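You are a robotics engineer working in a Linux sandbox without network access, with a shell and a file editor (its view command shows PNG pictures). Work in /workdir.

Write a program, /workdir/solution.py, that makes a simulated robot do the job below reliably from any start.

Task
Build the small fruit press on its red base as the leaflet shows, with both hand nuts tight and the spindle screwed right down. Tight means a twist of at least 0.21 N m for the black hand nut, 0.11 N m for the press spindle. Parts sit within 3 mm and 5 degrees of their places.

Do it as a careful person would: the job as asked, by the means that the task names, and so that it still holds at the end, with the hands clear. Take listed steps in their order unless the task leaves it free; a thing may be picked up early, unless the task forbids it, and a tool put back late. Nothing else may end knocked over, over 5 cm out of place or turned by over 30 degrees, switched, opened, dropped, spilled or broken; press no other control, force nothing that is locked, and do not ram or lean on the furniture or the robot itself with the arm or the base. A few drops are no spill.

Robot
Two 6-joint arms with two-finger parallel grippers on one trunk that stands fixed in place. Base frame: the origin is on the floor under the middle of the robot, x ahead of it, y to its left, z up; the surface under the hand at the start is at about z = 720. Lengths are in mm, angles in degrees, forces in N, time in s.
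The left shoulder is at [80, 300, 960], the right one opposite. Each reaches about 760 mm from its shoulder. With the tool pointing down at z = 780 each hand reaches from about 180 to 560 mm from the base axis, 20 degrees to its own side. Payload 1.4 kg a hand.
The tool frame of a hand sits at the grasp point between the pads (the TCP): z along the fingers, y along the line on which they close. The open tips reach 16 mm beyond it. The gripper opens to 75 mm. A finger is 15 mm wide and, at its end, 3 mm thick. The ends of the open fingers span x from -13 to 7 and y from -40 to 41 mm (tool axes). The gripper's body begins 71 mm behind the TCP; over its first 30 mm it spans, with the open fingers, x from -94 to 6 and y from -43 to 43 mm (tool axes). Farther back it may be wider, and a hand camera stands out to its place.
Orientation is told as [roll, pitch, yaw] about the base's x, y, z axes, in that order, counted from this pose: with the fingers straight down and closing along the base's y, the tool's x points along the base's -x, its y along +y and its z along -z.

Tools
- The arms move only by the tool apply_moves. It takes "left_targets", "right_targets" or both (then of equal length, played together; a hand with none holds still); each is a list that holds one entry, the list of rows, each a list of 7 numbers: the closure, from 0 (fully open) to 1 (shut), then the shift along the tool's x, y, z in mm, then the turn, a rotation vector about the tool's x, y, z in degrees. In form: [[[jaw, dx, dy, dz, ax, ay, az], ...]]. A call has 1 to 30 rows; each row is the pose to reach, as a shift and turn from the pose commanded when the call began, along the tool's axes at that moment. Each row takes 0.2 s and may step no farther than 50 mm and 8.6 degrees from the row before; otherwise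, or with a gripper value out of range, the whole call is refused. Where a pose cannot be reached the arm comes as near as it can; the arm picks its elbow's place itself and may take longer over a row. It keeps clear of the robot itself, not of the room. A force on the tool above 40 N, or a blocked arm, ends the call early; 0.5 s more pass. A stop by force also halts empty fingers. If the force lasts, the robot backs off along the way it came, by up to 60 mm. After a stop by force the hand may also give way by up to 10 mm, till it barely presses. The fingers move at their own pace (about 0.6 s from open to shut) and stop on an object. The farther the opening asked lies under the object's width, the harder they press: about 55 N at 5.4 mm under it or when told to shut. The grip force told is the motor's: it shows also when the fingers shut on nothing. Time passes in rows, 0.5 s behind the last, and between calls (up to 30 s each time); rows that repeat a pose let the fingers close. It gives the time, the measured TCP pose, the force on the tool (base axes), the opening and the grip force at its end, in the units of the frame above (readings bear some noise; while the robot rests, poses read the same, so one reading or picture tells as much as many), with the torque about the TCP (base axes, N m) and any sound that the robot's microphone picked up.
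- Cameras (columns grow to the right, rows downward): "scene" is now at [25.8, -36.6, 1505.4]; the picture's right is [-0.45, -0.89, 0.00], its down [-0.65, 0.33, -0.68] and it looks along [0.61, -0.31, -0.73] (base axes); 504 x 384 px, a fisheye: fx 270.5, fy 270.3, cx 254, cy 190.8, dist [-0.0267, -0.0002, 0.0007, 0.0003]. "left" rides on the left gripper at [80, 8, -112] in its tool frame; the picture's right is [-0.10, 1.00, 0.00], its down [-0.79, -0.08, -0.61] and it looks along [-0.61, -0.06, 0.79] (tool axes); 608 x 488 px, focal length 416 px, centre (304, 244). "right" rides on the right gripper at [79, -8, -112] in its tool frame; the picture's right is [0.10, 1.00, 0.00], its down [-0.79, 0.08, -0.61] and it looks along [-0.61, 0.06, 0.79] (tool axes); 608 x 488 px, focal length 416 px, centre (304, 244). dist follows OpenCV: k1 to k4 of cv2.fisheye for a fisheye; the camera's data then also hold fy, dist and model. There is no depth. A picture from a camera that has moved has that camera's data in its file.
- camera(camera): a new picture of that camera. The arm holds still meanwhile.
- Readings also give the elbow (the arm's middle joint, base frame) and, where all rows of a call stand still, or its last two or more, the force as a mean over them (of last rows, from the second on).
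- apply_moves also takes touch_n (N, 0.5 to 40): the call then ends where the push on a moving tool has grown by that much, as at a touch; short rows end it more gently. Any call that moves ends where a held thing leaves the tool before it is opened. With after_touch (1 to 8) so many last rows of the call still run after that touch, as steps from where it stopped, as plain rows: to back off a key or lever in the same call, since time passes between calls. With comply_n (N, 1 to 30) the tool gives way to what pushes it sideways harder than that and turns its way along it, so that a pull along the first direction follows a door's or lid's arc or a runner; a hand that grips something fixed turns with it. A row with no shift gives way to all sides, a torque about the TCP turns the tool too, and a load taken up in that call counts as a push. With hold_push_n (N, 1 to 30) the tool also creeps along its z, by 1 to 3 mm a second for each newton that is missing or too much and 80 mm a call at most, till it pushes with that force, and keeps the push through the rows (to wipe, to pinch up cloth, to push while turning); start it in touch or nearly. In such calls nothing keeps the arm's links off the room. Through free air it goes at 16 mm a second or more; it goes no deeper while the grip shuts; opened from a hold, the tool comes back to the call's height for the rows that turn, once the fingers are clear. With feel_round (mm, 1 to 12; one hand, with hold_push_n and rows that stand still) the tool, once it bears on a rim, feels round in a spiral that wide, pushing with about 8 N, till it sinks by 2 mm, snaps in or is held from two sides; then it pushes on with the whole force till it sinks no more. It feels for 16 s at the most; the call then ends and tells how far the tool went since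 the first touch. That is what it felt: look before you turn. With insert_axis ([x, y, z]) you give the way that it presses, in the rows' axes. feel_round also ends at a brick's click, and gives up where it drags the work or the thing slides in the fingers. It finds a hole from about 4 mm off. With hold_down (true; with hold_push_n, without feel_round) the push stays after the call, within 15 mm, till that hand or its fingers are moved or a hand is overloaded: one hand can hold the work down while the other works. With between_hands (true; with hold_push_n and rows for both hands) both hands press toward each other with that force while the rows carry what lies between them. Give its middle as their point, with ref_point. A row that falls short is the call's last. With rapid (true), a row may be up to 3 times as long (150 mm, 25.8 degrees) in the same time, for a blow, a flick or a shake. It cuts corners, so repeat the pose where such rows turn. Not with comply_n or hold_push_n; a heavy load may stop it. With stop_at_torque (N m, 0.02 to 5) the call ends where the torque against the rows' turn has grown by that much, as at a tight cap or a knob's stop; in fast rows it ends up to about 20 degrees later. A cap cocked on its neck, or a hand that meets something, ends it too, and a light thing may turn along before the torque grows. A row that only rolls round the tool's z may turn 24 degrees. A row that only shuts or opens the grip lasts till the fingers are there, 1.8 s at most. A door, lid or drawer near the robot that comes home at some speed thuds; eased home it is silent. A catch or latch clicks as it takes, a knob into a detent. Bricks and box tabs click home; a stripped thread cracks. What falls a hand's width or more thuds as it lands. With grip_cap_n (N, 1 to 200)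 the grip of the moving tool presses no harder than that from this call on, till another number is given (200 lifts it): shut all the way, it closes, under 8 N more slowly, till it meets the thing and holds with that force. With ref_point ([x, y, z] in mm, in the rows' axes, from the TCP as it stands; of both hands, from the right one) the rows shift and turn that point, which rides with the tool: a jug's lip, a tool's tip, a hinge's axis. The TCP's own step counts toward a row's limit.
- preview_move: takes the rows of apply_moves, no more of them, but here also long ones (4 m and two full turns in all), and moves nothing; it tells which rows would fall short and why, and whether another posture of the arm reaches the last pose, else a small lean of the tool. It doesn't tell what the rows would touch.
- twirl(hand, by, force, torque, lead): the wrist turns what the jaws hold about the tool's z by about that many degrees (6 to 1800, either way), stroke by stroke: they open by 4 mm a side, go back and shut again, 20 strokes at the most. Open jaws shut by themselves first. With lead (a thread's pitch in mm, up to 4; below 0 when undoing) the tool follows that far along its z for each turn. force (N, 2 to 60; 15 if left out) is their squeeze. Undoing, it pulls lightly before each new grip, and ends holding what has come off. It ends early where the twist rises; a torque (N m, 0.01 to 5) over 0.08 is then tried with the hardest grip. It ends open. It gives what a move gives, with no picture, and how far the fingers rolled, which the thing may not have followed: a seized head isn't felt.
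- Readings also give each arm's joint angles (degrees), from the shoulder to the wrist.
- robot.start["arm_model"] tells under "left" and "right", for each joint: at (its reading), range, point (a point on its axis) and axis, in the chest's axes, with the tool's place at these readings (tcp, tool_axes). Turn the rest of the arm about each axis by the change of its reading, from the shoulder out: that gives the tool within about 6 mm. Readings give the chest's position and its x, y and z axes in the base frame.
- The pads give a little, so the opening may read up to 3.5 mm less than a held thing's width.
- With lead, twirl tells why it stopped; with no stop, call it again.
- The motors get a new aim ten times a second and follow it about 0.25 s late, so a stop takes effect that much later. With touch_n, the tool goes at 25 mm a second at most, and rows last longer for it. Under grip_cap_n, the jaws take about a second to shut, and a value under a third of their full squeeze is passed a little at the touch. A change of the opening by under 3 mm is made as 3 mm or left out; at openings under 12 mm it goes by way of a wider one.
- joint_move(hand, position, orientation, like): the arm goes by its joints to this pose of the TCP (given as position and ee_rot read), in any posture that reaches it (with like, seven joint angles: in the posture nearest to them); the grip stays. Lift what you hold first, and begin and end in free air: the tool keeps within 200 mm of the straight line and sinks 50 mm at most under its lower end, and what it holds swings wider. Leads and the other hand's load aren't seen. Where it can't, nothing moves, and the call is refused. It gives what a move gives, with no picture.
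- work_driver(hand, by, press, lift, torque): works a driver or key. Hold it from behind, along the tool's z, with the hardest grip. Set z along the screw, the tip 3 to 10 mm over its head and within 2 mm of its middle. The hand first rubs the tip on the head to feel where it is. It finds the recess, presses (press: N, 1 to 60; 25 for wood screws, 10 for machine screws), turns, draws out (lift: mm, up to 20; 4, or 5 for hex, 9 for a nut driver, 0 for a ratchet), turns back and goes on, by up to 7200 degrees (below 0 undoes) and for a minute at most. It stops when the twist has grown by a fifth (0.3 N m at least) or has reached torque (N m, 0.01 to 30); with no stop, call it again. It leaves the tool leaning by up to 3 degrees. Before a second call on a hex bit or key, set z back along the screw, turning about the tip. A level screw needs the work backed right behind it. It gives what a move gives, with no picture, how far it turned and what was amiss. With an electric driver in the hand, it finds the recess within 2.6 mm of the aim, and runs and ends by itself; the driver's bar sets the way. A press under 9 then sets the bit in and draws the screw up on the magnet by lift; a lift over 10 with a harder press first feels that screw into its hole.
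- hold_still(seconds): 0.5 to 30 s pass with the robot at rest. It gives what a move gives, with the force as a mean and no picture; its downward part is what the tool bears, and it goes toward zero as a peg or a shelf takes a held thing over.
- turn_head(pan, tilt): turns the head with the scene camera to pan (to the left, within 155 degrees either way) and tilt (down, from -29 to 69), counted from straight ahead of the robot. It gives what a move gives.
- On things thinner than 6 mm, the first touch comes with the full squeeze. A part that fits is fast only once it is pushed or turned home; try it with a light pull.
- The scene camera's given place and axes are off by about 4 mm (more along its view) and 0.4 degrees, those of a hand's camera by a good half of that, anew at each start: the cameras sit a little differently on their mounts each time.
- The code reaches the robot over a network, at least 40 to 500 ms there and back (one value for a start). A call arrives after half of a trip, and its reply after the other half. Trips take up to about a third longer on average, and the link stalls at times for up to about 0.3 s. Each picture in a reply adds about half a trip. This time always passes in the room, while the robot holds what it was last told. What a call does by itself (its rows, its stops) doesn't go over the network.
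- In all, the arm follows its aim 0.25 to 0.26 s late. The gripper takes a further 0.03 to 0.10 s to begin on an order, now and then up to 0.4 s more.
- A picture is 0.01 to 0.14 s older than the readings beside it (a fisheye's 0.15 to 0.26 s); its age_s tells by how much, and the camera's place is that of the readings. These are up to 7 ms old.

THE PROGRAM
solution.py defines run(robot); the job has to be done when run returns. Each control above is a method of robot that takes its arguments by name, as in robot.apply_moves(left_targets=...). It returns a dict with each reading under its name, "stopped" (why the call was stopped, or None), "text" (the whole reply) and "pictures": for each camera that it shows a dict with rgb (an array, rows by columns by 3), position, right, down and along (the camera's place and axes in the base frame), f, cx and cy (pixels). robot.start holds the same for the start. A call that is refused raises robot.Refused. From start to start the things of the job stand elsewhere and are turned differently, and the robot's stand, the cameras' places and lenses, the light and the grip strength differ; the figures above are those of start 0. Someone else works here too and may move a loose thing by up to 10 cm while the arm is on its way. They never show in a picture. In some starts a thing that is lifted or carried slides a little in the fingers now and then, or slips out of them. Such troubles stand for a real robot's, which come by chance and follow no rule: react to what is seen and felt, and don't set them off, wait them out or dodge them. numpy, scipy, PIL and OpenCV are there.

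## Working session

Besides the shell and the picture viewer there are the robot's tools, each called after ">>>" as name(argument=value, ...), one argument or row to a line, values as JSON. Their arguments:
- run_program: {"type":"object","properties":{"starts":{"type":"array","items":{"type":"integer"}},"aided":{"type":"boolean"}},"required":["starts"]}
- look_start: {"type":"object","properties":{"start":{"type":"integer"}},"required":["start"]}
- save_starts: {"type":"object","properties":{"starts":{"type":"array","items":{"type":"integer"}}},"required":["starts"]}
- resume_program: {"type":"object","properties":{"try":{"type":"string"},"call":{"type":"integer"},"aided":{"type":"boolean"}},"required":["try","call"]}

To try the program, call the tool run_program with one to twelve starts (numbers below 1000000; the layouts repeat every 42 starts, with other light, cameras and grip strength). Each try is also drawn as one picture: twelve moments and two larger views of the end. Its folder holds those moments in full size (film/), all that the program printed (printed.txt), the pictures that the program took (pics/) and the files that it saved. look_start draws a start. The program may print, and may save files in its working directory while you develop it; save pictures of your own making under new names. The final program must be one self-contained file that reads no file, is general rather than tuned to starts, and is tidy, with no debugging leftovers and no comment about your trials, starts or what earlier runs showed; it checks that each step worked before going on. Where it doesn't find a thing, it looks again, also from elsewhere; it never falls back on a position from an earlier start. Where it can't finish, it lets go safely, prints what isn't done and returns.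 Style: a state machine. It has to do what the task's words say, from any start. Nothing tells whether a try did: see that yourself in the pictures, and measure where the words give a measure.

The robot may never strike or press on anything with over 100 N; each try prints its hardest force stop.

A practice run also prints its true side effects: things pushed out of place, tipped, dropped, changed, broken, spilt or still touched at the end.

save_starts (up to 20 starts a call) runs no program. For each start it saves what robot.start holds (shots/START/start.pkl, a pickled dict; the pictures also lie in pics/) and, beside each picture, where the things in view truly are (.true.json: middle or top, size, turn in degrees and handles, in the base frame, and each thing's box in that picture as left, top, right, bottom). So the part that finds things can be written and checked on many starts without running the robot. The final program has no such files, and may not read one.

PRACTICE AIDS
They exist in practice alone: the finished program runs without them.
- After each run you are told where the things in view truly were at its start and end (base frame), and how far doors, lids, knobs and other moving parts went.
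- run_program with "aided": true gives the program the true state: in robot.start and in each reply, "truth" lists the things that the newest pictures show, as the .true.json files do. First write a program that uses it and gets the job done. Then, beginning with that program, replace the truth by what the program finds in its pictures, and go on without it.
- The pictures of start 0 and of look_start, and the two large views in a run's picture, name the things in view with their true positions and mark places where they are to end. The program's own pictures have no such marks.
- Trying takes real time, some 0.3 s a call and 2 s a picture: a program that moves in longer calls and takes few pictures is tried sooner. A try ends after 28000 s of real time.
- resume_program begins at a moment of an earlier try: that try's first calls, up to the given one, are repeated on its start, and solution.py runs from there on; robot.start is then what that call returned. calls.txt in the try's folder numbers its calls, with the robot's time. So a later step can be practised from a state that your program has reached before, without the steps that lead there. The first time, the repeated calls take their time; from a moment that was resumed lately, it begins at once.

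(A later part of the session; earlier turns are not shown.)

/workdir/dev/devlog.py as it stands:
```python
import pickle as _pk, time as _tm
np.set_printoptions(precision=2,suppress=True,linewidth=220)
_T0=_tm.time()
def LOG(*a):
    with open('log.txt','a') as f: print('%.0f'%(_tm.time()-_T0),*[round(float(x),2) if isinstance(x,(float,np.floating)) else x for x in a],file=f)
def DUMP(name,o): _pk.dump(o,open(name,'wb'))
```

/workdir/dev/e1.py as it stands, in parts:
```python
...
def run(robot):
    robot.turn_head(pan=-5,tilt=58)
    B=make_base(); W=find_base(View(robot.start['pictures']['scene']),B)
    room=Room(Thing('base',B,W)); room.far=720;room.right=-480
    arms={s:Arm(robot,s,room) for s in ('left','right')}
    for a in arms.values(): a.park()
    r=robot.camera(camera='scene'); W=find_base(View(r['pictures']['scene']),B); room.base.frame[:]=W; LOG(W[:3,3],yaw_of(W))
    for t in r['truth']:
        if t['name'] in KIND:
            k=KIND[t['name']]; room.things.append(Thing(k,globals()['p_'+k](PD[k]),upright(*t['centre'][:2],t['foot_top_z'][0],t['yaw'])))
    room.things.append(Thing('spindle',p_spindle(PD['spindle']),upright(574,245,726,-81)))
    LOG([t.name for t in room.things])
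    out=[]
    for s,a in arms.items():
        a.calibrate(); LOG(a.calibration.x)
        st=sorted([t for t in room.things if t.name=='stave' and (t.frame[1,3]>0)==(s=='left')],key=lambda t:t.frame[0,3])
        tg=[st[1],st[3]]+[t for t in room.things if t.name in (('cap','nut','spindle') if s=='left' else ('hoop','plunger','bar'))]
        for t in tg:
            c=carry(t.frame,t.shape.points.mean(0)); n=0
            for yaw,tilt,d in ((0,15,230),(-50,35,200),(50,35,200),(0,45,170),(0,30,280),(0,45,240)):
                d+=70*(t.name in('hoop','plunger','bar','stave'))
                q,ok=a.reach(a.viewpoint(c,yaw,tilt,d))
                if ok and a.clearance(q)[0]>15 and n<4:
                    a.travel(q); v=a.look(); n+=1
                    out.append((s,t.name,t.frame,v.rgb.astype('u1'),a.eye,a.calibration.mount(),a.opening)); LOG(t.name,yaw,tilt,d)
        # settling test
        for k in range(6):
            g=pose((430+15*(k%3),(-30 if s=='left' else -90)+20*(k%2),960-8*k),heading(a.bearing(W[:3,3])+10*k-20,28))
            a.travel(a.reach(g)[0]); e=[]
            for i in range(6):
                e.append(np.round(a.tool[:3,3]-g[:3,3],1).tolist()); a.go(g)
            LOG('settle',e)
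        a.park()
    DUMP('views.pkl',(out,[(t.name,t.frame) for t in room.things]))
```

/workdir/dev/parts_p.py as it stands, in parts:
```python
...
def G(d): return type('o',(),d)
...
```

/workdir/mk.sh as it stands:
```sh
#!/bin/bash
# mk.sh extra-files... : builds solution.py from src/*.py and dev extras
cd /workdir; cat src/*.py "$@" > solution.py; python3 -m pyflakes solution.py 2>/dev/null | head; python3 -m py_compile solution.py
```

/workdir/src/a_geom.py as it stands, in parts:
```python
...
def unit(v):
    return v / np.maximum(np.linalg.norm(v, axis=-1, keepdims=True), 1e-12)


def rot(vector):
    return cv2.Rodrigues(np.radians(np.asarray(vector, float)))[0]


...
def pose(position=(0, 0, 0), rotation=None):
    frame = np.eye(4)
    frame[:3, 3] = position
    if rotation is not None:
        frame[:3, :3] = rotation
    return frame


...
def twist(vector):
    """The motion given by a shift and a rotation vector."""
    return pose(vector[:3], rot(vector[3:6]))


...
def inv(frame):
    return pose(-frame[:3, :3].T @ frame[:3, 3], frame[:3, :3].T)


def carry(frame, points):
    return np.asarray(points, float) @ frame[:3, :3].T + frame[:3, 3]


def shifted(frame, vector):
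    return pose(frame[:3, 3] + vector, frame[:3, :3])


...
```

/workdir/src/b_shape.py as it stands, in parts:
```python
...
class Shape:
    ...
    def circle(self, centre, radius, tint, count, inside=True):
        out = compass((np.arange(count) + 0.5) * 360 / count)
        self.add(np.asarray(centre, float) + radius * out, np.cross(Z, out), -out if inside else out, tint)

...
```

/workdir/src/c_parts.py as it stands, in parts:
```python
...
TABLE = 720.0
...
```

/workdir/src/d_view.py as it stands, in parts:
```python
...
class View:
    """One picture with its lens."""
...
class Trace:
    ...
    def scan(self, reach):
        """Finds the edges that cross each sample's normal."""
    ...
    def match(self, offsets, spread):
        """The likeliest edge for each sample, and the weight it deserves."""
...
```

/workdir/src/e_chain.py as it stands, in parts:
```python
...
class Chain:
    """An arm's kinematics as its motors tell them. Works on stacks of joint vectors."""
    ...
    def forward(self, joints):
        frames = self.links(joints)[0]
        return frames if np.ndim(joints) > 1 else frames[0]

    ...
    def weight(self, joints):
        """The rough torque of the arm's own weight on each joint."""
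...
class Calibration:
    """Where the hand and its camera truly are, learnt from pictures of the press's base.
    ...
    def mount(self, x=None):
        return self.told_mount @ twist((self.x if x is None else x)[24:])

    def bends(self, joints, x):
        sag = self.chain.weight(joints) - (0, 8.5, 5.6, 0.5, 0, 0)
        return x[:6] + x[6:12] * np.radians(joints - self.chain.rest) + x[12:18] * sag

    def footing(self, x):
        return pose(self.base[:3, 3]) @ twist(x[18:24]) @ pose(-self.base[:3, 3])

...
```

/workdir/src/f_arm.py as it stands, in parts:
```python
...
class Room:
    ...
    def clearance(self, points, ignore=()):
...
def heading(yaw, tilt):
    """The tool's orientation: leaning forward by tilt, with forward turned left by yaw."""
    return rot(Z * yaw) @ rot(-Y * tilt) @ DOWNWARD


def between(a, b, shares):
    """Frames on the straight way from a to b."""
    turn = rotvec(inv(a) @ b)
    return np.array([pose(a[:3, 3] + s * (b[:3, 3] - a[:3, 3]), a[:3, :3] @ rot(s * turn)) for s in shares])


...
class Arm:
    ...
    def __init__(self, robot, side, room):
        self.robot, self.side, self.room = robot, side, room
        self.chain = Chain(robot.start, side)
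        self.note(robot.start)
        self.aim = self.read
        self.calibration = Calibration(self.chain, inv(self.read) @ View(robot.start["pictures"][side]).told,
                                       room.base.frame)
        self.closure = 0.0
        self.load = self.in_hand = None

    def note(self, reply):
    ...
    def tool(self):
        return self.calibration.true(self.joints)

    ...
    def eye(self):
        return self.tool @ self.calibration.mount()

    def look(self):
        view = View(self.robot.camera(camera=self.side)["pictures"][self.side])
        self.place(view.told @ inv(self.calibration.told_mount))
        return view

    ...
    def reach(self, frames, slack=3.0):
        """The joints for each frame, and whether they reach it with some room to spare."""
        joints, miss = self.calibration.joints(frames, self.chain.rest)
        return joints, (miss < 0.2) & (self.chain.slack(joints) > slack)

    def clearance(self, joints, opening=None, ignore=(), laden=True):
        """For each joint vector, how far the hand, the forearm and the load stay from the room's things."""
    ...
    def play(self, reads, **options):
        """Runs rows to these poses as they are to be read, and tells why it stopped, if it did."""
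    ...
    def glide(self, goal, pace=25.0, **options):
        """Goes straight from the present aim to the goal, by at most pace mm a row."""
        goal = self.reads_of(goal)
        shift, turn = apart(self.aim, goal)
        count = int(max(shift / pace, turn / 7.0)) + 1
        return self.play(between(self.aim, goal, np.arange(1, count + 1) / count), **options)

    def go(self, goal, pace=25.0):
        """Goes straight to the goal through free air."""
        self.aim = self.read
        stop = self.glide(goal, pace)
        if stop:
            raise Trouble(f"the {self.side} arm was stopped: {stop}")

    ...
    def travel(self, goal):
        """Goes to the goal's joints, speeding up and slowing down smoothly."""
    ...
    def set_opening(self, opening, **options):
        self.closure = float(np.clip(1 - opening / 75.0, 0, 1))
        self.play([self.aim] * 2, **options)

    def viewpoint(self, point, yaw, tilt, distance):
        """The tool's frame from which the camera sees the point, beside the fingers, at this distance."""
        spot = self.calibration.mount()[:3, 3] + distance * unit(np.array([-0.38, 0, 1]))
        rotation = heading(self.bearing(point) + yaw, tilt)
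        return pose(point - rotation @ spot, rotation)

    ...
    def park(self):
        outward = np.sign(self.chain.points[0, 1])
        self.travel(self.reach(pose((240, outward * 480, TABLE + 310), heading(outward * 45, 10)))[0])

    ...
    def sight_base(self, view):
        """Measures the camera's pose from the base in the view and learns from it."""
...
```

```bash
cd /workdir && python3 - <<'EOF'
import pickle,numpy as np
np.set_printoptions(precision=2,suppress=True,linewidth=200)
o=pickle.load(open('runs/008_start0/log.pkl','rb'))
if isinstance(o[0],tuple):
  for tag,q,qr,f,m,t in o: print(tag,q-o[0][1],qr-q,f)
EOF
```

```text
ramp [0. 0. 0. 0. 0. 0.] [-0.16 -0.3   0.07 -0.47 -0.18 -0.04] [-0.3, -0.8, 0.6]
ramp [0.15 0.15 0.15 0.3  0.3  0.3 ] [-0.32 -0.2  -0.2  -0.2  -0.55 -0.36] [0.1, -0.7, 0.5]
ramp [0.3 0.3 0.3 0.6 0.6 0.6] [-0.22 -0.1   0.03 -0.06 -0.23 -0.27] [-4.5, -1.7, -1.9]
ramp [0.45 0.45 0.45 0.9  0.9  0.9 ] [-0.36 -0.14  0.09 -0.18 -0.31 -0.1 ] [-6.4, -2.8, -2.8]
ramp [0.6 0.6 0.6 1.2 1.2 1.2] [-0.17 -0.03 -0.22  0.21 -0.27 -0.37] [-3.0, -1.5, -1.7]
ramp [0.75 0.75 0.75 1.5  1.5  1.5 ] [-0.13 -0.13 -0.23  0.02 -0.15 -0.13] [1.9, 0.4, -0.5]
ramp [0.9 0.9 0.9 1.8 1.8 1.8] [-0.21 -0.21 -0.05  0.22 -0.43 -0.19] [-2.9, -2.3, -0.7]
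ramp [1.05 1.05 1.05 2.1  2.1  2.1 ] [-0.21 -0.4  -0.   -0.14 -0.23  0.03] [1.9, -0.3, -0.1]
ramp [0.9 0.9 0.9 1.8 1.8 1.8] [-0.25 -0.16  0.12  0.11 -0.07  0.25] [-4.7, -3.1, -2.0]
ramp [0.75 0.75 0.75 1.5  1.5  1.5 ] [ 0.02 -0.11  0.29 -0.12  0.29  0.19] [0.0, 0.7, 0.1]
ramp [0.6 0.6 0.6 1.2 1.2 1.2] [ 0.13  0.16 -0.24  0.44  0.3   0.27] [-5.9, -2.8, -2.7]
ramp [0.45 0.45 0.45 0.9  0.9  0.9 ] [ 0.06  0.33 -0.22  0.25  0.17  0.28] [-4.6, -1.6, -1.3]
ramp [0.3 0.3 0.3 0.6 0.6 0.6] [ 0.15  0.27  0.08 -0.19  0.33  0.07] [1.4, 0.5, -2.2]
ramp [0.15 0.15 0.15 0.3  0.3  0.3 ] [ 0.15  0.31  0.31 -0.05  0.24  0.42] [-0.2, 0.3, -1.5]
ramp [0. 0. 0. 0. 0. 0.] [0.15 0.49 0.12 0.17 0.31 0.22] [0.8, 0.8, 0.0]
ramp [-0.15 -0.15 -0.15 -0.3  -0.3  -0.3 ] [ 0.12  0.2   0.17 -0.09  0.37  0.1 ] [4.7, 2.8, 2.0]
ramp [-0.3 -0.3 -0.3 -0.6 -0.6 -0.6] [0.03 0.43 0.09 0.39 0.15 0.37] [-1.8, 0.1, -1.1]
ramp [-0.45 -0.45 -0.45 -0.9  -0.9  -0.9 ] [0.1  0.45 0.19 0.37 0.36 0.33] [0.2, -0.2, -0.5]
ramp [-0.6 -0.6 -0.6 -1.2 -1.2 -1.2] [0.15 0.41 0.01 0.33 0.05 0.11] [3.5, 1.6, 0.1]
ramp [-0.75 -0.75 -0.75 -1.5  -1.5  -1.5 ] [ 0.06  0.51 -0.15  0.6   0.17  0.3 ] [0.9, -0.6, -0.2]
ramp [-0.6 -0.6 -0.6 -1.2 -1.2 -1.2] [0.16 0.2  0.05 0.1  0.09 0.05] [-5.6, -3.4, -2.3]
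ramp [-0.45 -0.45 -0.45 -0.9  -0.9  -0.9 ] [ 0.04  0.13 -0.11  0.02 -0.08 -0.23] [-1.6, -1.7, -1.4]
ramp [-0.3 -0.3 -0.3 -0.6 -0.6 -0.6] [-0.09 -0.1   0.34 -0.52 -0.08 -0.16] [0.7, -0.2, 0.0]
ramp [-0.15 -0.15 -0.15 -0.3  -0.3  -0.3 ] [-0.19 -0.18  0.01 -0.01 -0.25 -0.08] [-3.8, -2.8, -1.3]
ramp [-0.15 -0.15 -0.15 -0.3  -0.3  -0.3 ] [-0.12 -0.08 -0.12  0.2  -0.11 -0.02] [-0.7, -0.8, -0.7]
ramp [-0.15 -0.15 -0.15 -0.3  -0.3  -0.3 ] [-0.12 -0.08 -0.12  0.2  -0.11 -0.02] [-0.3, -1.0, -0.6]
big [2.85 2.85 2.85 2.7  2.7  2.7 ] [-0.16 -0.26 -0.5   0.12 -0.43 -0.34] [2.5, 0.1, 1.3]
big [2.85 2.85 2.85 2.7  2.7  2.7 ] [-0.17 -0.17 -0.59  0.23 -0.44 -0.35] [0.1, 0.0, 0.8]
big [2.85 2.85 2.85 2.7  2.7  2.7 ] [-0.16 -0.19 -0.56  0.22 -0.44 -0.35] [-0.2, 0.1, 1.0]
big [-3.15 -3.15 -3.15 -3.3  -3.3  -3.3 ] [ 0.04  0.57 -0.36  0.49  0.18 -0.01] [5.9, 3.6, 2.0]
big [-3.15 -3.15 -3.15 -3.3  -3.3  -3.3 ] [ 0.08  0.52 -0.24  0.21  0.22 -0.05] [0.3, -0.2, -0.3]
big [-3.15 -3.15 -3.15 -3.3  -3.3  -3.3 ] [ 0.06  0.51 -0.23  0.21  0.21 -0.06] [-0.4, -0.2, 0.6]
big [-0.15 -0.15 -0.15 -0.3  -0.3  -0.3 ] [-0.2  -0.29 -0.03 -0.35 -0.46 -0.25] [5.7, 0.5, 2.0]
big [-0.15 -0.15 -0.15 -0.3  -0.3  -0.3 ] [-0.19 -0.2  -0.07 -0.2  -0.45 -0.25] [0.5, 0.5, 1.2]
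big [-0.15 -0.15 -0.15 -0.3  -0.3  -0.3 ] [-0.19 -0.22 -0.04 -0.21 -0.44 -0.25] [0.7, -0.3, 1.0]
big [2.85 2.85 2.85 2.7  2.7  2.7 ] [-0.2  -0.17 -0.33  0.07 -0.39 -0.19] [-2.1, -2.3, -1.1]
big [-0.15 -0.15 -0.15 -0.3  -0.3  -0.3 ] [ 0.19  0.36 -0.04  0.36  0.37  0.07] [3.9, 2.7, 1.3]
big [-0.15 -0.15 -0.15 -0.3  -0.3  -0.3 ] [ 0.13  0.43 -0.09  0.35  0.39  0.1 ] [0.6, 0.7, 1.1]
```

View /workdir/runs/009_start0/film.png

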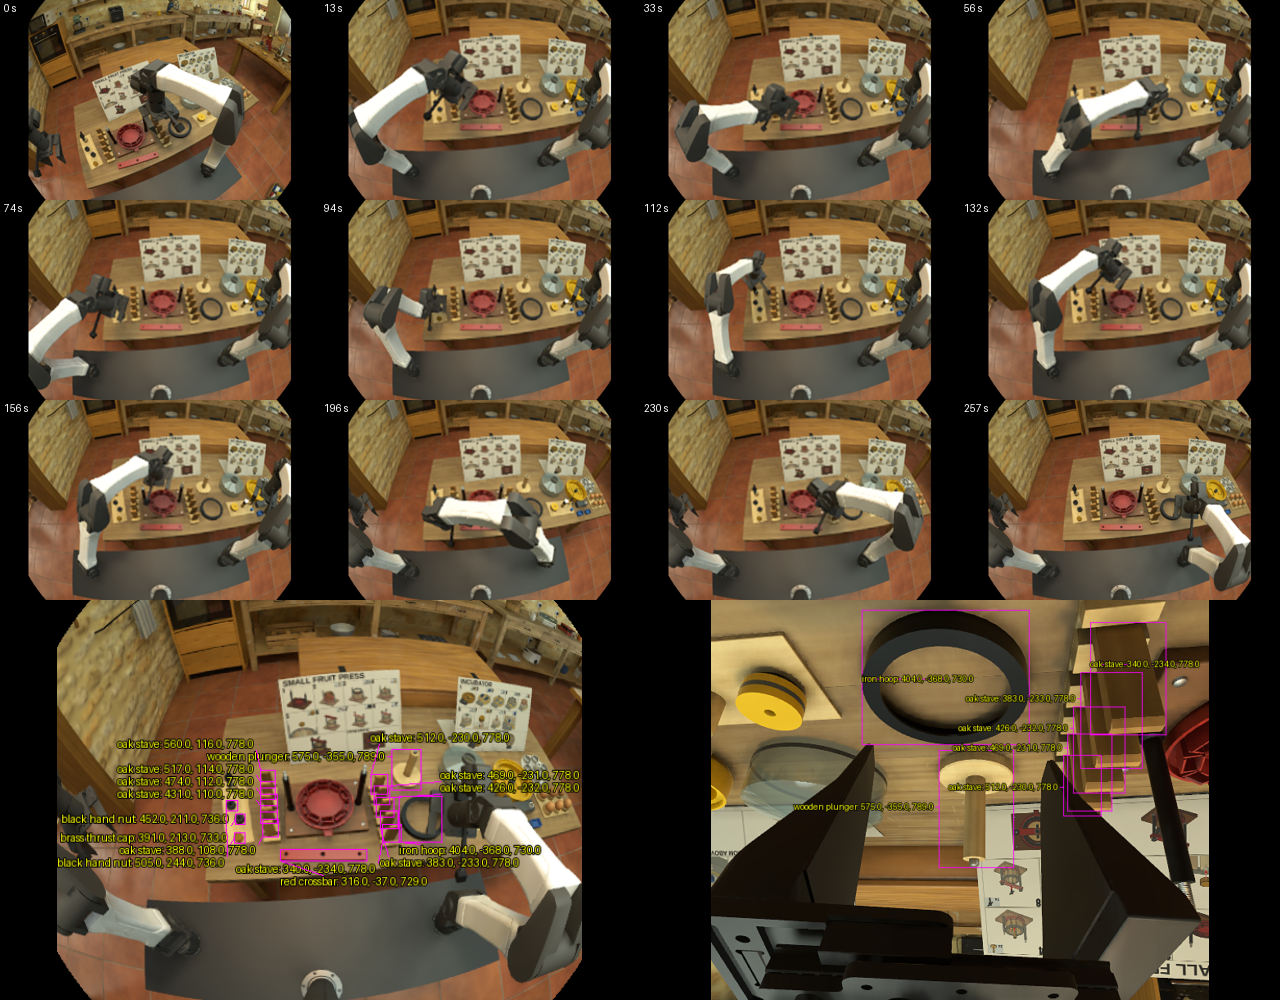

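```bash
cd /workdir && python3 - <<'EOF'
s=open('src/f_arm.py').read()
s=s.replace("""                self.aim = self.read
                return self.reply["stopped"]""","""                self.aim = self.read
                LOG('STOP', self.reply["stopped"], [l for l in self.reply["text"].split('\\n') if not l.startswith(('left_', 'right_', 'chest', 'head', 't:'))])
                return self.reply["stopped"]""")
open('src/f_arm.py','w').write(s)
s=open('dev/e1.py').read()
s=s.replace("                    a.travel(q); v=a.look(); n+=1","""                    try: a.travel(q)
                    except Trouble as e: LOG(e,q); continue
                    v=a.look(); n+=1""")
i=s.index("        # settling test"); j=s.index("        a.park()\n    DUMP")
s=s[:i]+'''        rng=np.random.default_rng(1); n=0
        while n<22:
            q,ok=a.reach(a.viewpoint(W[:3,3]+50*Z,rng.uniform(-80,80),rng.uniform(0,50),rng.uniform(260,400)))
            if ok and a.clearance(q)[0]>20:
                try: a.travel(q)
                except Trouble as e: LOG(e,q); continue
                f=a.sight_base(a.look()); n+=1
        DUMP(s+'_cal.pkl',(a.calibration.sightings,a.calibration.prior,a.calibration.told_mount,W,robot.start['arm_model'],{k:robot.start[k] for k in ('chest position','chest axes')}))
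        if s=='right':
            g=pose(W[:3,3]+(0,0,120),heading(20,20)); a.travel(a.reach(shifted(g,60*Z))[0]); a.set_opening(0); a.go(g); a.aim=a.read; A0=a.aim; rec=[]
            for hold,nrow in ((0,1),(4,1),(0,5),(4,5)):
                for k in range(14):
                    tgt=shifted(A0,(0,0,-3*k if k<7 else -3*(14-k)))
                    a.play(list(between(a.aim,tgt,np.arange(1,nrow+1)/nrow))+[tgt]*hold); e=[a.read[:3,3]-tgt[:3,3]]
                    for i in range(2): a.note(robot.hold_still(seconds=1)); e.append(a.read[:3,3]-tgt[:3,3])
                    LOG('small',hold,nrow,np.array(e).ravel())
            def tip(): return carry(a.tool,(-8,0,15.5))[2]-TABLE
            for tn in (2,4,8):
                a.go(shifted(g,-60*Z)); z0=tip(); st=a.glide(shifted(g,-100*Z),pace=5,touch_n=tn); LOG('touch',tn,st,z0,tip(),a.force)
                a.play([a.aim]*3); LOG(' still',tip(),a.force)
                for k in range(4): a.play([shifted(a.aim,-3*Z)]*3); LOG(' press',tip(),a.force,a.read[:3,3]-a.aim[:3,3])
                for k in range(7): a.play([shifted(a.aim,3*Z)]*3); LOG(' back',tip(),a.force,a.read[:3,3]-a.aim[:3,3])
            a.go(shifted(g,-75*Z)); a.play([a.aim]*10,hold_push_n=10); LOG('holdpush',tip(),a.force,a.reply['text'][:300]); a.play([a.aim]*3); LOG(' still',tip(),a.force); a.aim=a.read; a.play([shifted(a.aim,10*Z)]*3); LOG(' up10',tip(),a.force)
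            a.go(shifted(g,60*Z))
'''+s[j:]
open('dev/e1.py','w').write(s)
EOF
./mk.sh dev/devlog.py dev/parts_p.py dev/e1.py
```

```text
(no output)
```

>>> run_program(
  starts=[0],
  aided=true,
)

```text
start 0: the program ran to its end; ended at 780 s after 428 calls; force stops 0; side effects: none; picture: runs/010_start0/film.png
truly, at the start (base frame, mm): brass thrust cap middle [391.0, 213.0, 733.0], turned -81.0 degrees; oak stave middle [388.0, 108.0, 778.0], turned 3.0 degrees; oak stave middle [431.0, 110.0, 778.0], turned 3.0 degrees; iron hoop middle [404.0, -368.0, 730.0], turned -100.0 degrees; oak stave middle [474.0, 112.0, 778.0], turned 3.0 degrees; oak stave middle [517.0, 114.0, 778.0], turned 3.0 degrees; wooden plunger middle [575.0, -355.0, 789.0], turned -92.0 degrees; oak stave middle [383.0, -233.0, 778.0], turned 1.0 degrees; oak stave middle [426.0, -232.0, 778.0], turned 1.0 degrees; oak stave middle [560.0, 116.0, 778.0], turned 3.0 degrees; oak stave middle [469.0, -231.0, 778.0], turned 1.0 degrees; oak stave middle [512.0, -230.0, 778.0], turned 1.0 degrees; oak stave middle [340.0, -234.0, 778.0], turned 1.0 degrees; red crossbar middle [316.0, -37.0, 729.0], turned -95.0 degrees; black hand nut middle [452.0, 211.0, 736.0], turned -81.0 degrees; black hand nut middle [505.0, 244.0, 736.0], turned -81.0 degrees
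truly, at the end (base frame, mm): brass thrust cap middle [391.0, 213.0, 733.0], turned -81.0 degrees; oak stave middle [388.0, 108.0, 778.0], turned 3.0 degrees; oak stave middle [431.0, 110.0, 778.0], turned 3.0 degrees; iron hoop middle [404.0, -368.0, 730.0], turned -100.0 degrees; oak stave middle [474.0, 112.0, 778.0], turned 3.0 degrees; oak stave middle [517.0, 114.0, 778.0], turned 3.0 degrees; wooden plunger middle [575.0, -355.0, 789.0], turned -92.0 degrees; oak stave middle [383.0, -233.0, 778.0], turned 1.0 degrees; oak stave middle [426.0, -232.0, 778.0], turned 1.0 degrees; oak stave middle [560.0, 116.0, 778.0], turned 3.0 degrees; oak stave middle [469.0, -231.0, 778.0], turned 1.0 degrees; oak stave middle [512.0, -230.0, 778.0], turned 1.0 degrees; oak stave middle [340.0, -234.0, 778.0], turned 1.0 degrees; red crossbar middle [316.0, -37.0, 729.0], turned -95.0 degrees; black hand nut middle [452.0, 211.0, 736.0], turned -81.0 degrees; black hand nut middle [505.0, 244.0, 736.0], turned -81.0 degrees
```

```bash
cd /workdir && grep -E "STOP|stopped|small|touch|still|press|back|hold|up10" runs/010_start0/log.txt | cut -c1-330
```

```text
212 STOP None ["right hand out of reach, approached as far as the arm can: row 4 (row 4: the arm would meet the robot's body; short by 6.0 mm and 1.0 degrees)", "right joints allow a turn about the tool's z of: [120.0, -130.0]"]
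212 the right arm was stopped: out of reach [-10.57 -33.74 150.05  30.71  87.4    2.5 ]
298 small 0 1 [-0.1  0.1  0.1 -0.2  0.   0.1 -0.2  0.   0. ]
300 small 0 1 [0.6 0.4 0.2 0.5 0.4 0.3 0.5 0.4 0.2]
303 small 0 1 [ 0.   0.5 -0.1  0.   0.5 -0.1  0.   0.4 -0.2]
305 small 0 1 [0.6 0.2 0.4 0.5 0.2 0.4 0.5 0.1 0.3]
307 small 0 1 [ 0.  -0.2  0.6  0.  -0.2  0.6  0.  -0.3  0.6]
310 small 0 1 [ 0.8  0.   0.1  0.5  0.2 -0.3  0.4  0.2 -0.4]
312 small 0 1 [-0.4  0.1  0.2 -0.3  0.   0.3 -0.3  0.   0.3]
315 small 0 1 [0.4 0.1 0.1 0.3 0.3 0.4 0.3 0.3 0.3]
318 small 0 1 [ 0.4 -0.1 -2.6  0.2  0.2 -2.9  0.2  0.2 -2.9]
320 small 0 1 [-0.3 -0.4 -4.6 -0.5 -0.2 -5.  -0.5 -0.3 -5. ]
323 small 0 1 [-1.7 -1.1 -7.5 -1.7 -1.1 -7.6 -1.6 -1.1 -7.5]
326 small 0 1 [-1.8 -1.5 -8.9 -1.8 -1.5 -8.9 -1.7 -1.4 -8.7]
328 small 0 1 [-1.9 -0.9 -9.2 -1.7 -1.2 -9.2 -1.6 -1.1 -9.1]
331 small 0 1 [-2.  -1.4 -8.2 -2.  -1.4 -8.2 -1.9 -1.4 -8.1]
334 small 4 1 [-1.7 -1.2 -8.2 -1.7 -1.2 -8.1 -1.6 -1.2 -8. ]
337 small 4 1 [-0.5 -1.2 -5.2 -0.5 -1.2 -5.2 -0.5 -1.2 -5.2]
340 small 4 1 [ 0.6 -0.4 -2.3  0.5 -0.4 -2.4  0.5 -0.4 -2.4]
343 small 4 1 [ 0.8 -0.1 -0.3  0.8 -0.2 -0.4  0.7 -0.2 -0.5]
347 small 4 1 [1.1 0.2 0.8 1.1 0.1 0.7 1.1 0.1 0.6]
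350 small 4 1 [ 0.8 -0.3  0.6  0.8 -0.4  0.6  0.8 -0.4  0.5]
353 small 4 1 [0.8 0.1 0.2 0.8 0.1 0.1 0.7 0.1 0.1]
356 small 4 1 [ 1.   0.   0.6  1.   0.   0.6  0.9 -0.1  0.5]
359 small 4 1 [ 0.9 -0.2 -2.3  0.8 -0.2 -2.4  0.8 -0.2 -2.4]
362 small 4 1 [-1.  -1.1 -5.  -0.9 -1.  -4.9 -0.9 -1.  -4.9]
365 small 4 1 [-1.7 -1.4 -7.8 -1.7 -1.4 -7.7 -1.6 -1.3 -7.6]
368 small 4 1 [-1.3 -1.4 -8.4 -1.3 -1.4 -8.3 -1.3 -1.4 -8.3]
371 small 4 1 [-1.9 -1.9 -9.5 -1.9 -1.9 -9.4 -1.8 -1.8 -9.3]
374 small 4 1 [-1.1 -1.6 -7.8 -1.1 -1.6 -7.9 -1.1 -1.5 -7.8]
377 small 0 5 [-1.3 -1.9 -8.9 -1.3 -1.9 -8.8 -1.2 -1.9 -8.7]
380 small 0 5 [-1.2 -1.8 -5.9 -1.1 -1.8 -5.8 -1.1 -1.8 -5.8]
383 small 0 5 [-0.2 -1.2 -3.2 -0.2 -1.2 -3.2 -0.2 -1.3 -3.2]
386 small 0 5 [-0.1 -0.3 -0.6  0.1 -0.7 -0.7  0.  -0.8 -0.8]
389 small 0 5 [ 0.3 -0.8 -0.3  0.3 -0.8 -0.3  0.3 -0.8 -0.4]
392 small 0 5 [ 0.6 -0.3  0.6  0.5 -0.3  0.5  0.5 -0.3  0.4]
394 small 0 5 [ 0.8 -0.1  0.7  0.8 -0.2  0.8  0.8 -0.2  0.7]
397 small 0 5 [ 0.5  0.   0.7  0.5 -0.1  0.7  0.5 -0.1  0.6]
400 small 0 5 [ 0.3  0.1 -2.1  0.3  0.1 -2.2  0.3  0.1 -2.2]
403 small 0 5 [-0.4 -0.8 -5.1 -0.4 -0.8 -5.1 -0.3 -0.8 -5. ]
406 small 0 5 [ 0.  -1.6 -5.8 -0.5 -1.2 -6.2 -0.5 -1.2 -6.2]
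409 small 0 5 [-1.5 -1.8 -8.4 -1.5 -1.6 -8.1 -1.4 -1.6 -8. ]
412 small 0 5 [-2.2 -2.1 -8.8 -1.6 -1.6 -7.7 -1.5 -1.5 -7.6]
415 small 0 5 [-1.7 -1.9 -7.7 -1.7 -1.8 -7.7 -1.7 -1.8 -7.6]
418 small 4 5 [-0.2 -1.  -7.5 -0.2 -1.  -7.5 -0.2 -1.  -7.4]
422 small 4 5 [-0.2 -1.4 -4.8 -0.2 -1.4 -4.7 -0.1 -1.4 -4.7]
425 small 4 5 [-0.3 -0.8 -2.7 -0.3 -0.9 -2.8 -0.3 -0.9 -2.8]
429 small 4 5 [-0.1 -0.8 -1.  -0.1 -0.8 -1.1 -0.2 -0.9 -1.1]
433 small 4 5 [ 0.2 -0.2  0.2  0.2 -0.2  0.1  0.2 -0.2  0.1]
437 small 4 5 [ 0.7 -0.4  0.2  0.7 -0.5  0.2  0.7 -0.5  0.1]
441 small 4 5 [-0.1 -0.7 -0.8 -0.1 -0.7 -0.8  0.  -0.7 -0.8]
446 small 4 5 [ 0.9 -0.1  1.   0.9 -0.1  0.9  0.8 -0.1  0.8]
449 small 4 5 [ 0.9 -0.2 -2.   0.8 -0.2 -2.   0.8 -0.2 -2. ]
453 small 4 5 [-1.1 -1.2 -5.3 -1.1 -1.2 -5.2 -1.  -1.2 -5.2]
457 small 4 5 [-1.2 -1.4 -6.9 -1.2 -1.4 -6.8 -1.1 -1.4 -6.7]
461 small 4 5 [-1.3 -1.9 -8.9 -1.2 -1.8 -8.8 -1.2 -1.8 -8.6]
464 small 4 5 [-1.5 -1.9 -8.6 -1.4 -1.9 -8.5 -1.3 -1.9 -8.4]
468 small 4 5 [-1.8 -1.7 -9.  -1.8 -1.7 -8.8 -1.7 -1.7 -8.7]
470 STOP stopped in row 2 (right hand): the force on the tool changed by as much as was asked; the commanded pose now lies on the row's line, as far along as the tool got ["right joints allow a turn about the tool's z of: [110.0, -130.0]", "stopped in row 2 (right hand): the force on the tool changed by as much as was asked; the
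470 touch 2 stopped in row 2 (right hand): the force on the tool changed by as much as was asked; the commanded pose now lies on the row's line, as far along as the tool got 56.62 54.81 [ 0.2  0.3 -0.1]
471  still 54.71 [ 0.9  0.1 -0.9]
472  press 54.52 [-0.3  0.6 -0.9] [0.9 0.4 2.7]
473  press 54.31 [ 0.1 -0.4  0.3] [2.  1.1 5.5]
473  press 50.16 [-0.6 -0.1  0.2] [1.3 0.8 4.4]
474  press 48.06 [ 0.2 -0.4  1. ] [1.8 1.5 5.3]
475  back 48.05 [-0.6 -0.3  1.2] [1.3 1.  2.3]
476  back 47.96 [-0.5 -0.4 -0.5] [ 0.3  0.4 -0.8]
477  back 48.28 [ 0.9  0.1 -1.2] [-0.9 -0.5 -3.5]
478  back 50.49 [ 1.5  0.8 -0.3] [-1.4 -0.6 -4.3]
479  back 54.21 [-0.1  0.7 -0.3] [-0.8 -0.4 -3.6]
480  back 57.03 [-0.1 -0.2 -1.4] [-0.9 -0.8 -3.8]
480  back 59.54 [-0.8  0.2 -1.3] [-1.6 -0.8 -4.3]
483 STOP stopped in row 2 (right hand): the force on the tool changed by as much as was asked; the commanded pose now lies on the row's line, as far along as the tool got ["right joints allow a turn about the tool's z of: [110.0, -130.0]", "stopped in row 2 (right hand): the force on the tool changed by as much as was asked; the
483 touch 4 stopped in row 2 (right hand): the force on the tool changed by as much as was asked; the commanded pose now lies on the row's line, as far along as the tool got 59.12 55.61 [-1.3 -0.2 -0.6]
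484  still 55.52 [-0.2 -0.2 -0.7]
485  press 55.5 [-0.4 -0.1  0.9] [-0.2 -0.1  2.9]
486  press 55.41 [-0.8 -0.5  0.2] [ 0.6 -0.2  5.8]
487  press 52.49 [-0.2 -0.6  0.3] [1.2 0.2 5.9]
488  press 50.55 [-1.   0.5  1.2] [2.  1.1 7. ]
488  back 50.27 [0.3 0.3 0.7] [1.1 1.  3.7]
489  back 50.37 [ 0.9  0.1 -0.5] [0.4 0.2 0.8]
490  back 50.48 [ 0.4  0.2 -0.5] [-1.2 -0.8 -2.1]
491  back 53.3 [-0.7 -0.1 -1.3] [-1.4 -0.8 -2.3]
492  back 55.43 [ 0.1 -0.5 -1.1] [-1.7 -0.9 -3.2]
493  back 59.36 [3.4 1.3 0.4] [-1.5 -0.7 -2.3]
494  back 61.18 [-0.4  0.1 -1.6] [-1.8 -1.4 -3.5]
496 STOP stopped in row 8 (right hand): the force on the tool changed by as much as was asked; the commanded pose now lies on the row's line, as far along as the tool got ["right joints allow a turn about the tool's z of: [110.0, -130.0]", "stopped in row 8 (right hand): the force on the tool changed by as much as was asked; the
496 touch 8 stopped in row 8 (right hand): the force on the tool changed by as much as was asked; the commanded pose now lies on the row's line, as far along as the tool got 59.83 31.02 [ 0.9 -0.1  2.7]
497  still 31.13 [-1.8 -0.7 -0.3]
498  press 30.33 [-1.2 -1.5  2.2] [-1.  -1.2  2.3]
499  press 30.23 [-0.8 -0.5  3.7] [-1.  -1.1  5.2]
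500  press 29.93 [-3.2 -2.3  4.3] [-1.1 -1.1  7.9]
501  press 29.83 [-1.7 -0.3  5.1] [-1.1 -1.  10.8]
502  back 30.02 [-1.2 -0.6  3.5] [-1.1 -0.9  8. ]
503  back 30.23 [-1.1 -0.5  2.6] [-1.  -1.2  5.2]
504  back 30.53 [-1.6  0.   0.4] [-1.  -1.1  2.5]
505  back 30.73 [-0.9 -1.8  1.3] [-0.8 -1.3 -0.3]
506  back 31.33 [-1.6  0.3 -0.1] [-1.6 -1.7 -2.7]
507  back 32.25 [ 0.6 -0.3 -0.8] [-2.  -1.8 -4.8]
508  back 33.35 [ 0.5  0.3 -1. ] [-2.2 -2.2 -6.7]
511 holdpush 29.11 [-5.8 -3.3  8.6] t: 770.8
512  still 29.21 [-6.5 -3.7  7.8]
513  up10 31.11 [-3.4 -1.7  1.1]
```

```bash
cd /workdir && cat > dev/core.py <<'EOF'
import sys,glob,pickle; sys.path.insert(0,'/workdir/dev')
for _f in sorted(glob.glob('/workdir/src/*.py')): exec(compile(open(_f).read(),_f,'exec'))
exec(open('/workdir/dev/parts_p.py').read())
np.set_printoptions(precision=2,suppress=True,linewidth=200)
def LOG(*a): pass
def mkview(rgb):
    return View(dict(rgb=rgb,f=415.7,cx=304,cy=244,position=(0,0,0),right=X,down=Y,along=Z))
def draw(view,traces,sc=2,g=0.7):
    im=cv2.resize((255*(view.rgb[...,::-1]/255).clip(0,1)**g).astype('u1'),None,fx=sc,fy=sc,interpolation=cv2.INTER_CUBIC)
    for t in traces:
        t.scan(3); pl,w=t.match(np.zeros(len(t.points)),0.7)
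        for p,ww in zip(t.pixels,w): cv2.circle(im,tuple(np.round(((p+0.5)*sc-0.5)*8).astype(int)),8,(0,255,0) if ww>0.3 else (255,0,255),-1,cv2.LINE_AA,3)
    return im[::-1,::-1].copy() if view.bend is None else im
def crop(view,traces,sc=3,size=150,g=0.7):
    im=draw(view,traces,sc,g); p=np.vstack([t.pixels for t in traces]); c=(p.min(0)+p.max(0))/2 if len(p) else np.array([300,240])
    if view.bend is None: c=np.array([view.width,view.height])-c
    return cv2.getRectSubPix(im,(int(size*sc),int(size*sc)),tuple(map(float,c*sc)))
def sheet(ims,cols,name='/workdir/dev/m.png'):
    ims=list(ims)
    while len(ims)%cols: ims.append(ims[0]*0)
    cv2.imwrite(name,np.vstack([np.hstack(ims[i:i+cols]) for i in range(0,len(ims),cols)]))
EOF
cat > dev/u1.py <<'EOF'
from core import *
from scipy.optimize import least_squares
for side in ('left','right'):
    S,prior,mt,W,am,ch=pickle.load(open(f'../runs/010_start0/{side}_cal.pkl','rb'))
    c=Chain({'arm_model':am,**ch},side); K=Calibration(c,mt,W)
    if side=='right': q=np.array([-10.57,-33.74,150.05,30.71,87.4,2.5]); print((c.forward(q)@mt)[:3,3],c.forward(q)[:3,3])
    Q=np.array([s[0] for s in S]); Cm=np.array([s[1] for s in S]); Wt=np.array([s[2] for s in S]); G=c.weight(Q); dQ=np.sign(np.diff(Q,axis=0,prepend=Q[:1]))
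    mean,info=prior; Lp=np.linalg.cholesky(info).T
    feats={'none':[], 'play':[np.tanh(G/0.05)], 'dir':[dQ], 'sag':[G-G.mean(0)], 'sin':[np.sin(np.radians(Q)),np.cos(np.radians(Q))], 'sin2':[np.sin(np.radians(2*Q)),np.cos(np.radians(2*Q))],'links':[],'axes':[],'focal':[]}
    P0=c.points.copy(); A0=c.axes.copy()
    for name,F in feats.items():
        n=6*len(F)+(18 if name in('links','axes') else 0)+(name=='focal')
        def res(x,raw=False):
            e=x[30:]; b=sum(f*e[6*i:6*i+6] for i,f in enumerate(F)) if F else 0
            c.points=P0+(e.reshape(6,3) if name=='links' else 0); c.axes=unit(A0+(np.radians(e.reshape(6,3)) if name=='axes' else 0))
            T=K.footing(x)@c.forward(Q+K.bends(Q,x)+b)@K.mount(x[:30])
            off=np.linalg.inv(Cm)@T; off=np.hstack([off[:,:3,3],Rotation.from_matrix(off[:,:3,:3]).as_rotvec(degrees=True)])
            if name=='focal': off[:,2]+=e[0]*0.01*(np.linalg.inv(Cm)@W)[:,2,3]
            if raw: return off
            return np.r_[(Wt@off[...,None]).ravel(),Lp@(x[:30]-mean),e/(2 if name=='links' else 1)]
        s=least_squares(res,np.r_[mean,np.zeros(n)]); print(side,name,round(s.cost),res(s.x,1).std(0),s.x[30:],'mount',s.x[24:30]-mean[24:])
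EOF
cd dev && python3 u1.py
```

```text
left none 54 [0.56 0.62 0.47 0.07 0.11 0.06] [] mount [ 0.23  0.49 -1.96 -0.09 -0.13 -0.06]
left play 52 [0.53 0.63 0.44 0.06 0.1  0.06] [-0.    0.02 -0.02  0.07  0.14  0.25] mount [ 0.24  0.21 -1.74 -0.2  -0.12 -0.04]
left dir 45 [0.49 0.61 0.39 0.07 0.1  0.05] [-0.1  -0.    0.02  0.   -0.04 -0.02] mount [ 0.22  0.57 -2.22 -0.1  -0.12 -0.08]
left sag 53 [0.55 0.62 0.47 0.07 0.11 0.06] [0.   0.08 0.07 0.29 0.03 0.01] mount [ 0.24  0.43 -1.89 -0.11 -0.13 -0.06]
left sin 46 [0.55 0.61 0.38 0.07 0.09 0.05] [ 0.53  0.76  0.23  0.42  0.09 -0.21  0.34 -0.38 -0.71 -0.25  0.16 -0.06] mount [ 0.25  0.43 -1.64 -0.06 -0.12 -0.06]
left sin2 45 [0.52 0.65 0.36 0.07 0.08 0.05] [ 0.21  0.29 -0.3   0.06  0.29 -0.06 -0.07 -0.34 -0.09 -0.26 -0.06 -0.02] mount [ 0.28  0.23 -1.52 -0.15 -0.12 -0.04]
left links 37 [0.69 0.44 0.32 0.06 0.15 0.06] [ 0.03  2.41 -0.   -0.86  0.   -0.93 -1.16  0.01  0.7   0.4  -0.    0.    0.02  2.4  -0.54  1.47  0.28  0.01] mount [ 0.52 -0.04 -0.1  -0.05 -0.2   0.02]
left axes 28 [0.48 0.36 0.35 0.03 0.09 0.05] [ 1.09 -0.12  0.02 -0.05  0.   -0.1  -0.11 -0.   -0.11 -0.13  0.   -0.08 -0.    0.07  0.38 -0.38 -0.32 -0.  ] mount [-0.6  -0.13 -1.22 -0.28  0.24  0.01]
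left focal 47 [0.49 0.6  0.42 0.07 0.11 0.06] [-0.76] mount [ 0.49  0.01 -0.28 -0.06 -0.21  0.02]
[ 145.02 -315.85  950.82] [ 271.55 -329.75  899.16]
right none 59 [0.49 0.83 0.46 0.12 0.08 0.1 ] [] mount [ 0.43  0.06 -0.11 -0.03 -0.2  -0.03]
right play 55 [0.44 0.81 0.46 0.12 0.08 0.09] [ 0.    0.2  -0.23  0.33 -0.03  0.07] mount [ 0.42  0.09 -0.09 -0.01 -0.19 -0.03]
right dir 48 [0.42 0.77 0.44 0.11 0.08 0.09] [-0.1   0.    0.01  0.   -0.01 -0.03] mount [ 0.49  0.22 -0.55 -0.01 -0.21  0.  ]
right sag 58 [0.49 0.84 0.46 0.12 0.08 0.1 ] [-0.    0.06  0.04  0.21 -0.34  0.01] mount [ 0.43  0.06 -0.09 -0.03 -0.2  -0.04]
right sin 49 [0.49 0.74 0.42 0.1  0.08 0.09] [ 0.15  0.69 -0.04  0.73 -0.12 -0.22  0.18 -0.02 -0.87 -0.09 -0.49  0.02] mount [ 0.38  0.04  0.26  0.03 -0.18 -0.04]
right sin2 48 [0.47 0.73 0.4  0.11 0.08 0.09] [ 0.    0.32 -0.41  0.14 -0.21 -0.07  0.12 -0.16  0.09 -0.34  0.04  0.  ] mount [ 0.42  0.15  0.02  0.05 -0.2  -0.03]
right links 45 [0.62 0.59 0.37 0.11 0.1  0.1 ] [ 1.33 -1.54 -0.   -1.16 -0.52 -2.   -2.41 -1.07  0.1  -1.13 -0.5   0.65  0.61 -1.33 -0.81 -0.63  0.15 -0.  ] mount [ 0.27  0.03 -0.04  0.   -0.1  -0.01]
right axes 33 [0.47 0.43 0.41 0.06 0.07 0.07] [-1.2  -0.08 -0.03  0.37  0.16 -0.2   0.43  0.18 -0.34  0.44  0.19 -0.46 -0.23  0.53  0.35 -0.26 -0.06 -0.  ] mount [ 0.26  0.72 -0.11  0.31 -0.1   0.01]
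right focal 59 [0.49 0.83 0.46 0.12 0.08 0.1 ] [0.] mount [ 0.43  0.07 -0.13 -0.03 -0.2  -0.03]
```

```bash
cd /workdir && cat > dev/u2.py <<'EOF'
from core import *
from scipy.optimize import least_squares
for side in ('left','right'):
    S,prior,mt,W,am,ch=pickle.load(open(f'../runs/010_start0/{side}_cal.pkl','rb'))
    c=Chain({'arm_model':am,**ch},side); K=Calibration(c,mt,W)
    Q=np.array([s[0] for s in S]); Cm=np.array([s[1] for s in S]); Wt=np.array([s[2] for s in S]); G=c.weight(Q); dQ=np.sign(np.diff(Q,axis=0,prepend=Q[:1]))
    mean,info=prior; Lp=np.linalg.cholesky(info).T
    def fk(Qb,E):
        T=np.tile(np.eye(4),(len(Qb),1,1))
        for i in range(6):
            R=np.tile(np.eye(4),(len(Qb),1,1)); R[:,:3,:3]=Rotation.from_rotvec(np.outer(Qb[:,i]-c.rest[i],c.axes[i]),degrees=True).as_matrix()
            T=T@pose(c.points[i])@pose(E[i,3:],rot(E[i,:3]))@R@pose(-c.points[i])
        return T@c.tool@twist(E[6])
    def mask(*ix):
        m=np.zeros((7,6),bool)
        for a,b in ix: m[a,b]=True
        return m
    sl=slice
    for name,m,dirn in (('base tilt',mask((0,sl(0,2))),0),('base tilt+dir',mask((0,sl(0,2))),1),('all rot+dir',mask((sl(0,6),sl(0,3))),1),('base+tool rot',mask((0,sl(0,2)),(6,sl(3,6))),1),('base+tool all',mask((0,sl(0,2)),(6,sl(0,6))),1),('base+links',mask((0,sl(0,2)),(sl(0,6),sl(3,6))),1)):
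        n=m.sum()+6
        def res(x,raw=False):
            E=np.zeros((7,6)); E[m]=x[36:]
            T=K.footing(x)@fk(Q+K.bends(Q,x)+dirn*dQ*x[30:36],E)@K.mount(x[:30])
            off=np.linalg.inv(Cm)@T; off=np.hstack([off[:,:3,3],Rotation.from_matrix(off[:,:3,:3]).as_rotvec(degrees=True)])
            if raw: return off
            return np.r_[(Wt@off[...,None]).ravel(),Lp@(x[:30]-mean),x[30:]/1.0]
        s=least_squares(res,np.r_[mean,np.zeros(n)]); print(side,name,round(s.cost,1),res(s.x,1).std(0),'dir',s.x[30:36],s.x[36:],'\n      mount',s.x[24:30]-mean[24:],'scale',s.x[6:12],'sag',s.x[12:18],'foot',s.x[18:24])
EOF
cd dev && python3 u2.py
```

```text
left base tilt 33.0 [0.49 0.39 0.4  0.04 0.09 0.05] dir [ 0.  0.  0.  0. -0. -0.] [-0.05 -1.08] 
      mount [ 0.42  0.57 -1.68 -0.01 -0.2  -0.06] scale [ 0.11  0.19  0.41  0.16 -0.32  0.11] sag [-0.    0.08  0.1   0.24  0.13  0.  ] foot [-9.53 -0.59 -2.06 -0.01 -0.03  0.3 ]
left base tilt+dir 24.2 [0.42 0.33 0.28 0.04 0.08 0.04] dir [-0.1  -0.01  0.   -0.   -0.03 -0.01] [-0.13 -1.15] 
      mount [ 0.41  0.67 -1.91  0.   -0.19 -0.08] scale [ 0.27  0.18  0.38  0.15 -0.32  0.09] sag [0.   0.08 0.1  0.25 0.13 0.  ] foot [-9.42 -0.59 -2.25 -0.02 -0.03  0.31]
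left all rot+dir 22.6 [0.4  0.35 0.27 0.04 0.08 0.04] dir [-0.09 -0.01  0.   -0.   -0.02 -0.01] [-0.11 -1.1   0.16  0.03  0.28  0.13 -0.05  0.04 -0.    0.   -0.05 -0.01 -0.04  0.56 -0.08  0.26  0.11 -0.3 ] 
      mount [ 0.27  0.6  -1.65  0.02 -0.13 -0.07] scale [ 0.28  0.15  0.36  0.12 -0.28  0.05] sag [0.   0.08 0.08 0.22 0.12 0.  ] foot [-9.83 -0.17 -3.3  -0.02 -0.04  0.28]
left base+tool rot 23.1 [0.42 0.33 0.27 0.04 0.08 0.04] dir [-0.09 -0.01  0.   -0.01 -0.03 -0.01] [-0.09 -1.13  0.16 -0.1   0.56] 
      mount [-0.2   0.85 -1.92  0.1   0.06 -0.08] scale [ 0.27  0.18  0.35  0.14 -0.32  0.11] sag [0.   0.08 0.1  0.25 0.14 0.  ] foot [-8.93 -0.22 -2.06 -0.01 -0.03  0.29]
left base+tool all 18.7 [0.37 0.33 0.24 0.04 0.08 0.04] dir [-0.1  -0.01 -0.   -0.01 -0.03 -0.02] [ 0.02 -1.01  1.33 -0.1  -0.9   0.14  0.    0.37] 
      mount [ 0.02  0.29 -0.76  0.   -0.01 -0.01] scale [ 0.19  0.16  0.34  0.11 -0.22  0.07] sag [-0.    0.07  0.1   0.17  0.08  0.  ] foot [-9.08 -0.23 -1.05 -0.01 -0.02  0.28]
left base+links 21.6 [0.36 0.31 0.27 0.04 0.07 0.04] dir [-0.1  -0.02  0.   -0.01 -0.03 -0.01] [-0.18 -1.16 -0.17  0.01 -0.33  0.29  0.02 -0.33  0.19  0.02  0.65  0.91  0.02  0.16  0.18  0.02  0.34  0.17 -0.24  0.75] 
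      mount [ 0.47  0.53 -1.25  0.06 -0.21 -0.06] scale [ 0.13  0.13  0.21  0.06 -0.28  0.05] sag [-0.    0.06  0.1   0.2   0.11  0.  ] foot [-10.66   0.47  -2.99  -0.02  -0.04   0.3 ]
right base tilt 38.2 [0.49 0.46 0.44 0.07 0.08 0.07] dir [-0. -0. -0. -0.  0. -0.] [-0.   -1.13] 
      mount [ 0.23  0.11  0.18  0.04 -0.11 -0.04] scale [ 0.07  0.2   0.54  0.25 -0.09  0.09] sag [-0.    0.06  0.09  0.29  0.07  0.  ] foot [ 4.11  1.75 -2.68  0.01 -0.03  0.17]
right base tilt+dir 25.4 [0.39 0.36 0.42 0.06 0.07 0.06] dir [-0.1  -0.    0.02  0.02 -0.   -0.  ] [ 0.04 -1.21] 
      mount [ 0.27  0.29 -0.24  0.07 -0.12 -0.01] scale [ 0.16  0.17  0.46  0.2  -0.11  0.06] sag [-0.    0.06  0.08  0.26  0.05  0.  ] foot [ 4.2   1.88 -2.87  0.01 -0.03  0.17]
right all rot+dir 21.2 [0.37 0.36 0.41 0.06 0.05 0.06] dir [-0.11 -0.01  0.01 -0.01 -0.02 -0.  ] [ 0.14 -1.16  0.36 -0.24  0.38  0.1  -0.02 -0.15  0.   -0.14  0.26  0.04 -0.41  0.29 -0.22 -0.81 -0.29  0.04] 
      mount [ 0.02  0.15  0.04  0.06 -0.02 -0.01] scale [ 0.19  0.15  0.44  0.19 -0.09  0.04] sag [0.   0.06 0.06 0.24 0.05 0.  ] foot [ 3.95  1.73 -3.53  0.02 -0.04  0.11]
right base+tool rot 24.9 [0.38 0.35 0.41 0.06 0.07 0.06] dir [-0.1  -0.01  0.02  0.01  0.   -0.  ] [ 0.05 -1.22  0.09  0.18  0.24] 
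      mount [-0.01 -0.04 -0.3  -0.1  -0.01 -0.01] scale [ 0.16  0.17  0.47  0.21 -0.11  0.05] sag [0.   0.06 0.08 0.25 0.05 0.  ] foot [ 4.08  2.06 -3.08  0.01 -0.03  0.16]
right base+tool all 24.1 [0.36 0.3  0.39 0.06 0.07 0.06] dir [-0.1  -0.    0.02  0.01  0.    0.  ] [ 0.08 -1.25 -0.37 -0.15 -0.7   0.08  0.13  0.08] 
      mount [ 0.03  0.09 -0.34 -0.03 -0.01  0.  ] scale [ 0.13  0.17  0.43  0.19 -0.11  0.04] sag [-0.    0.06  0.08  0.25  0.05  0.  ] foot [ 4.27  2.23 -4.15  0.02 -0.04  0.15]
right base+links 21.5 [0.34 0.31 0.38 0.06 0.06 0.06] dir [-0.1  -0.01  0.01  0.   -0.01 -0.  ] [ 0.13 -1.2   0.05  0.02 -0.31  0.08  0.28 -0.31  0.14  0.31  0.75  0.79  0.6   0.29  0.05  0.27 -0.17  0.    0.37  0.24] 
      mount [ 0.11  0.11  0.33  0.1  -0.05 -0.02] scale [ 0.09  0.14  0.31  0.12 -0.09  0.03] sag [-0.    0.05  0.06  0.24  0.04  0.  ] foot [ 3.07  1.1  -2.8   0.01 -0.03  0.16]
```

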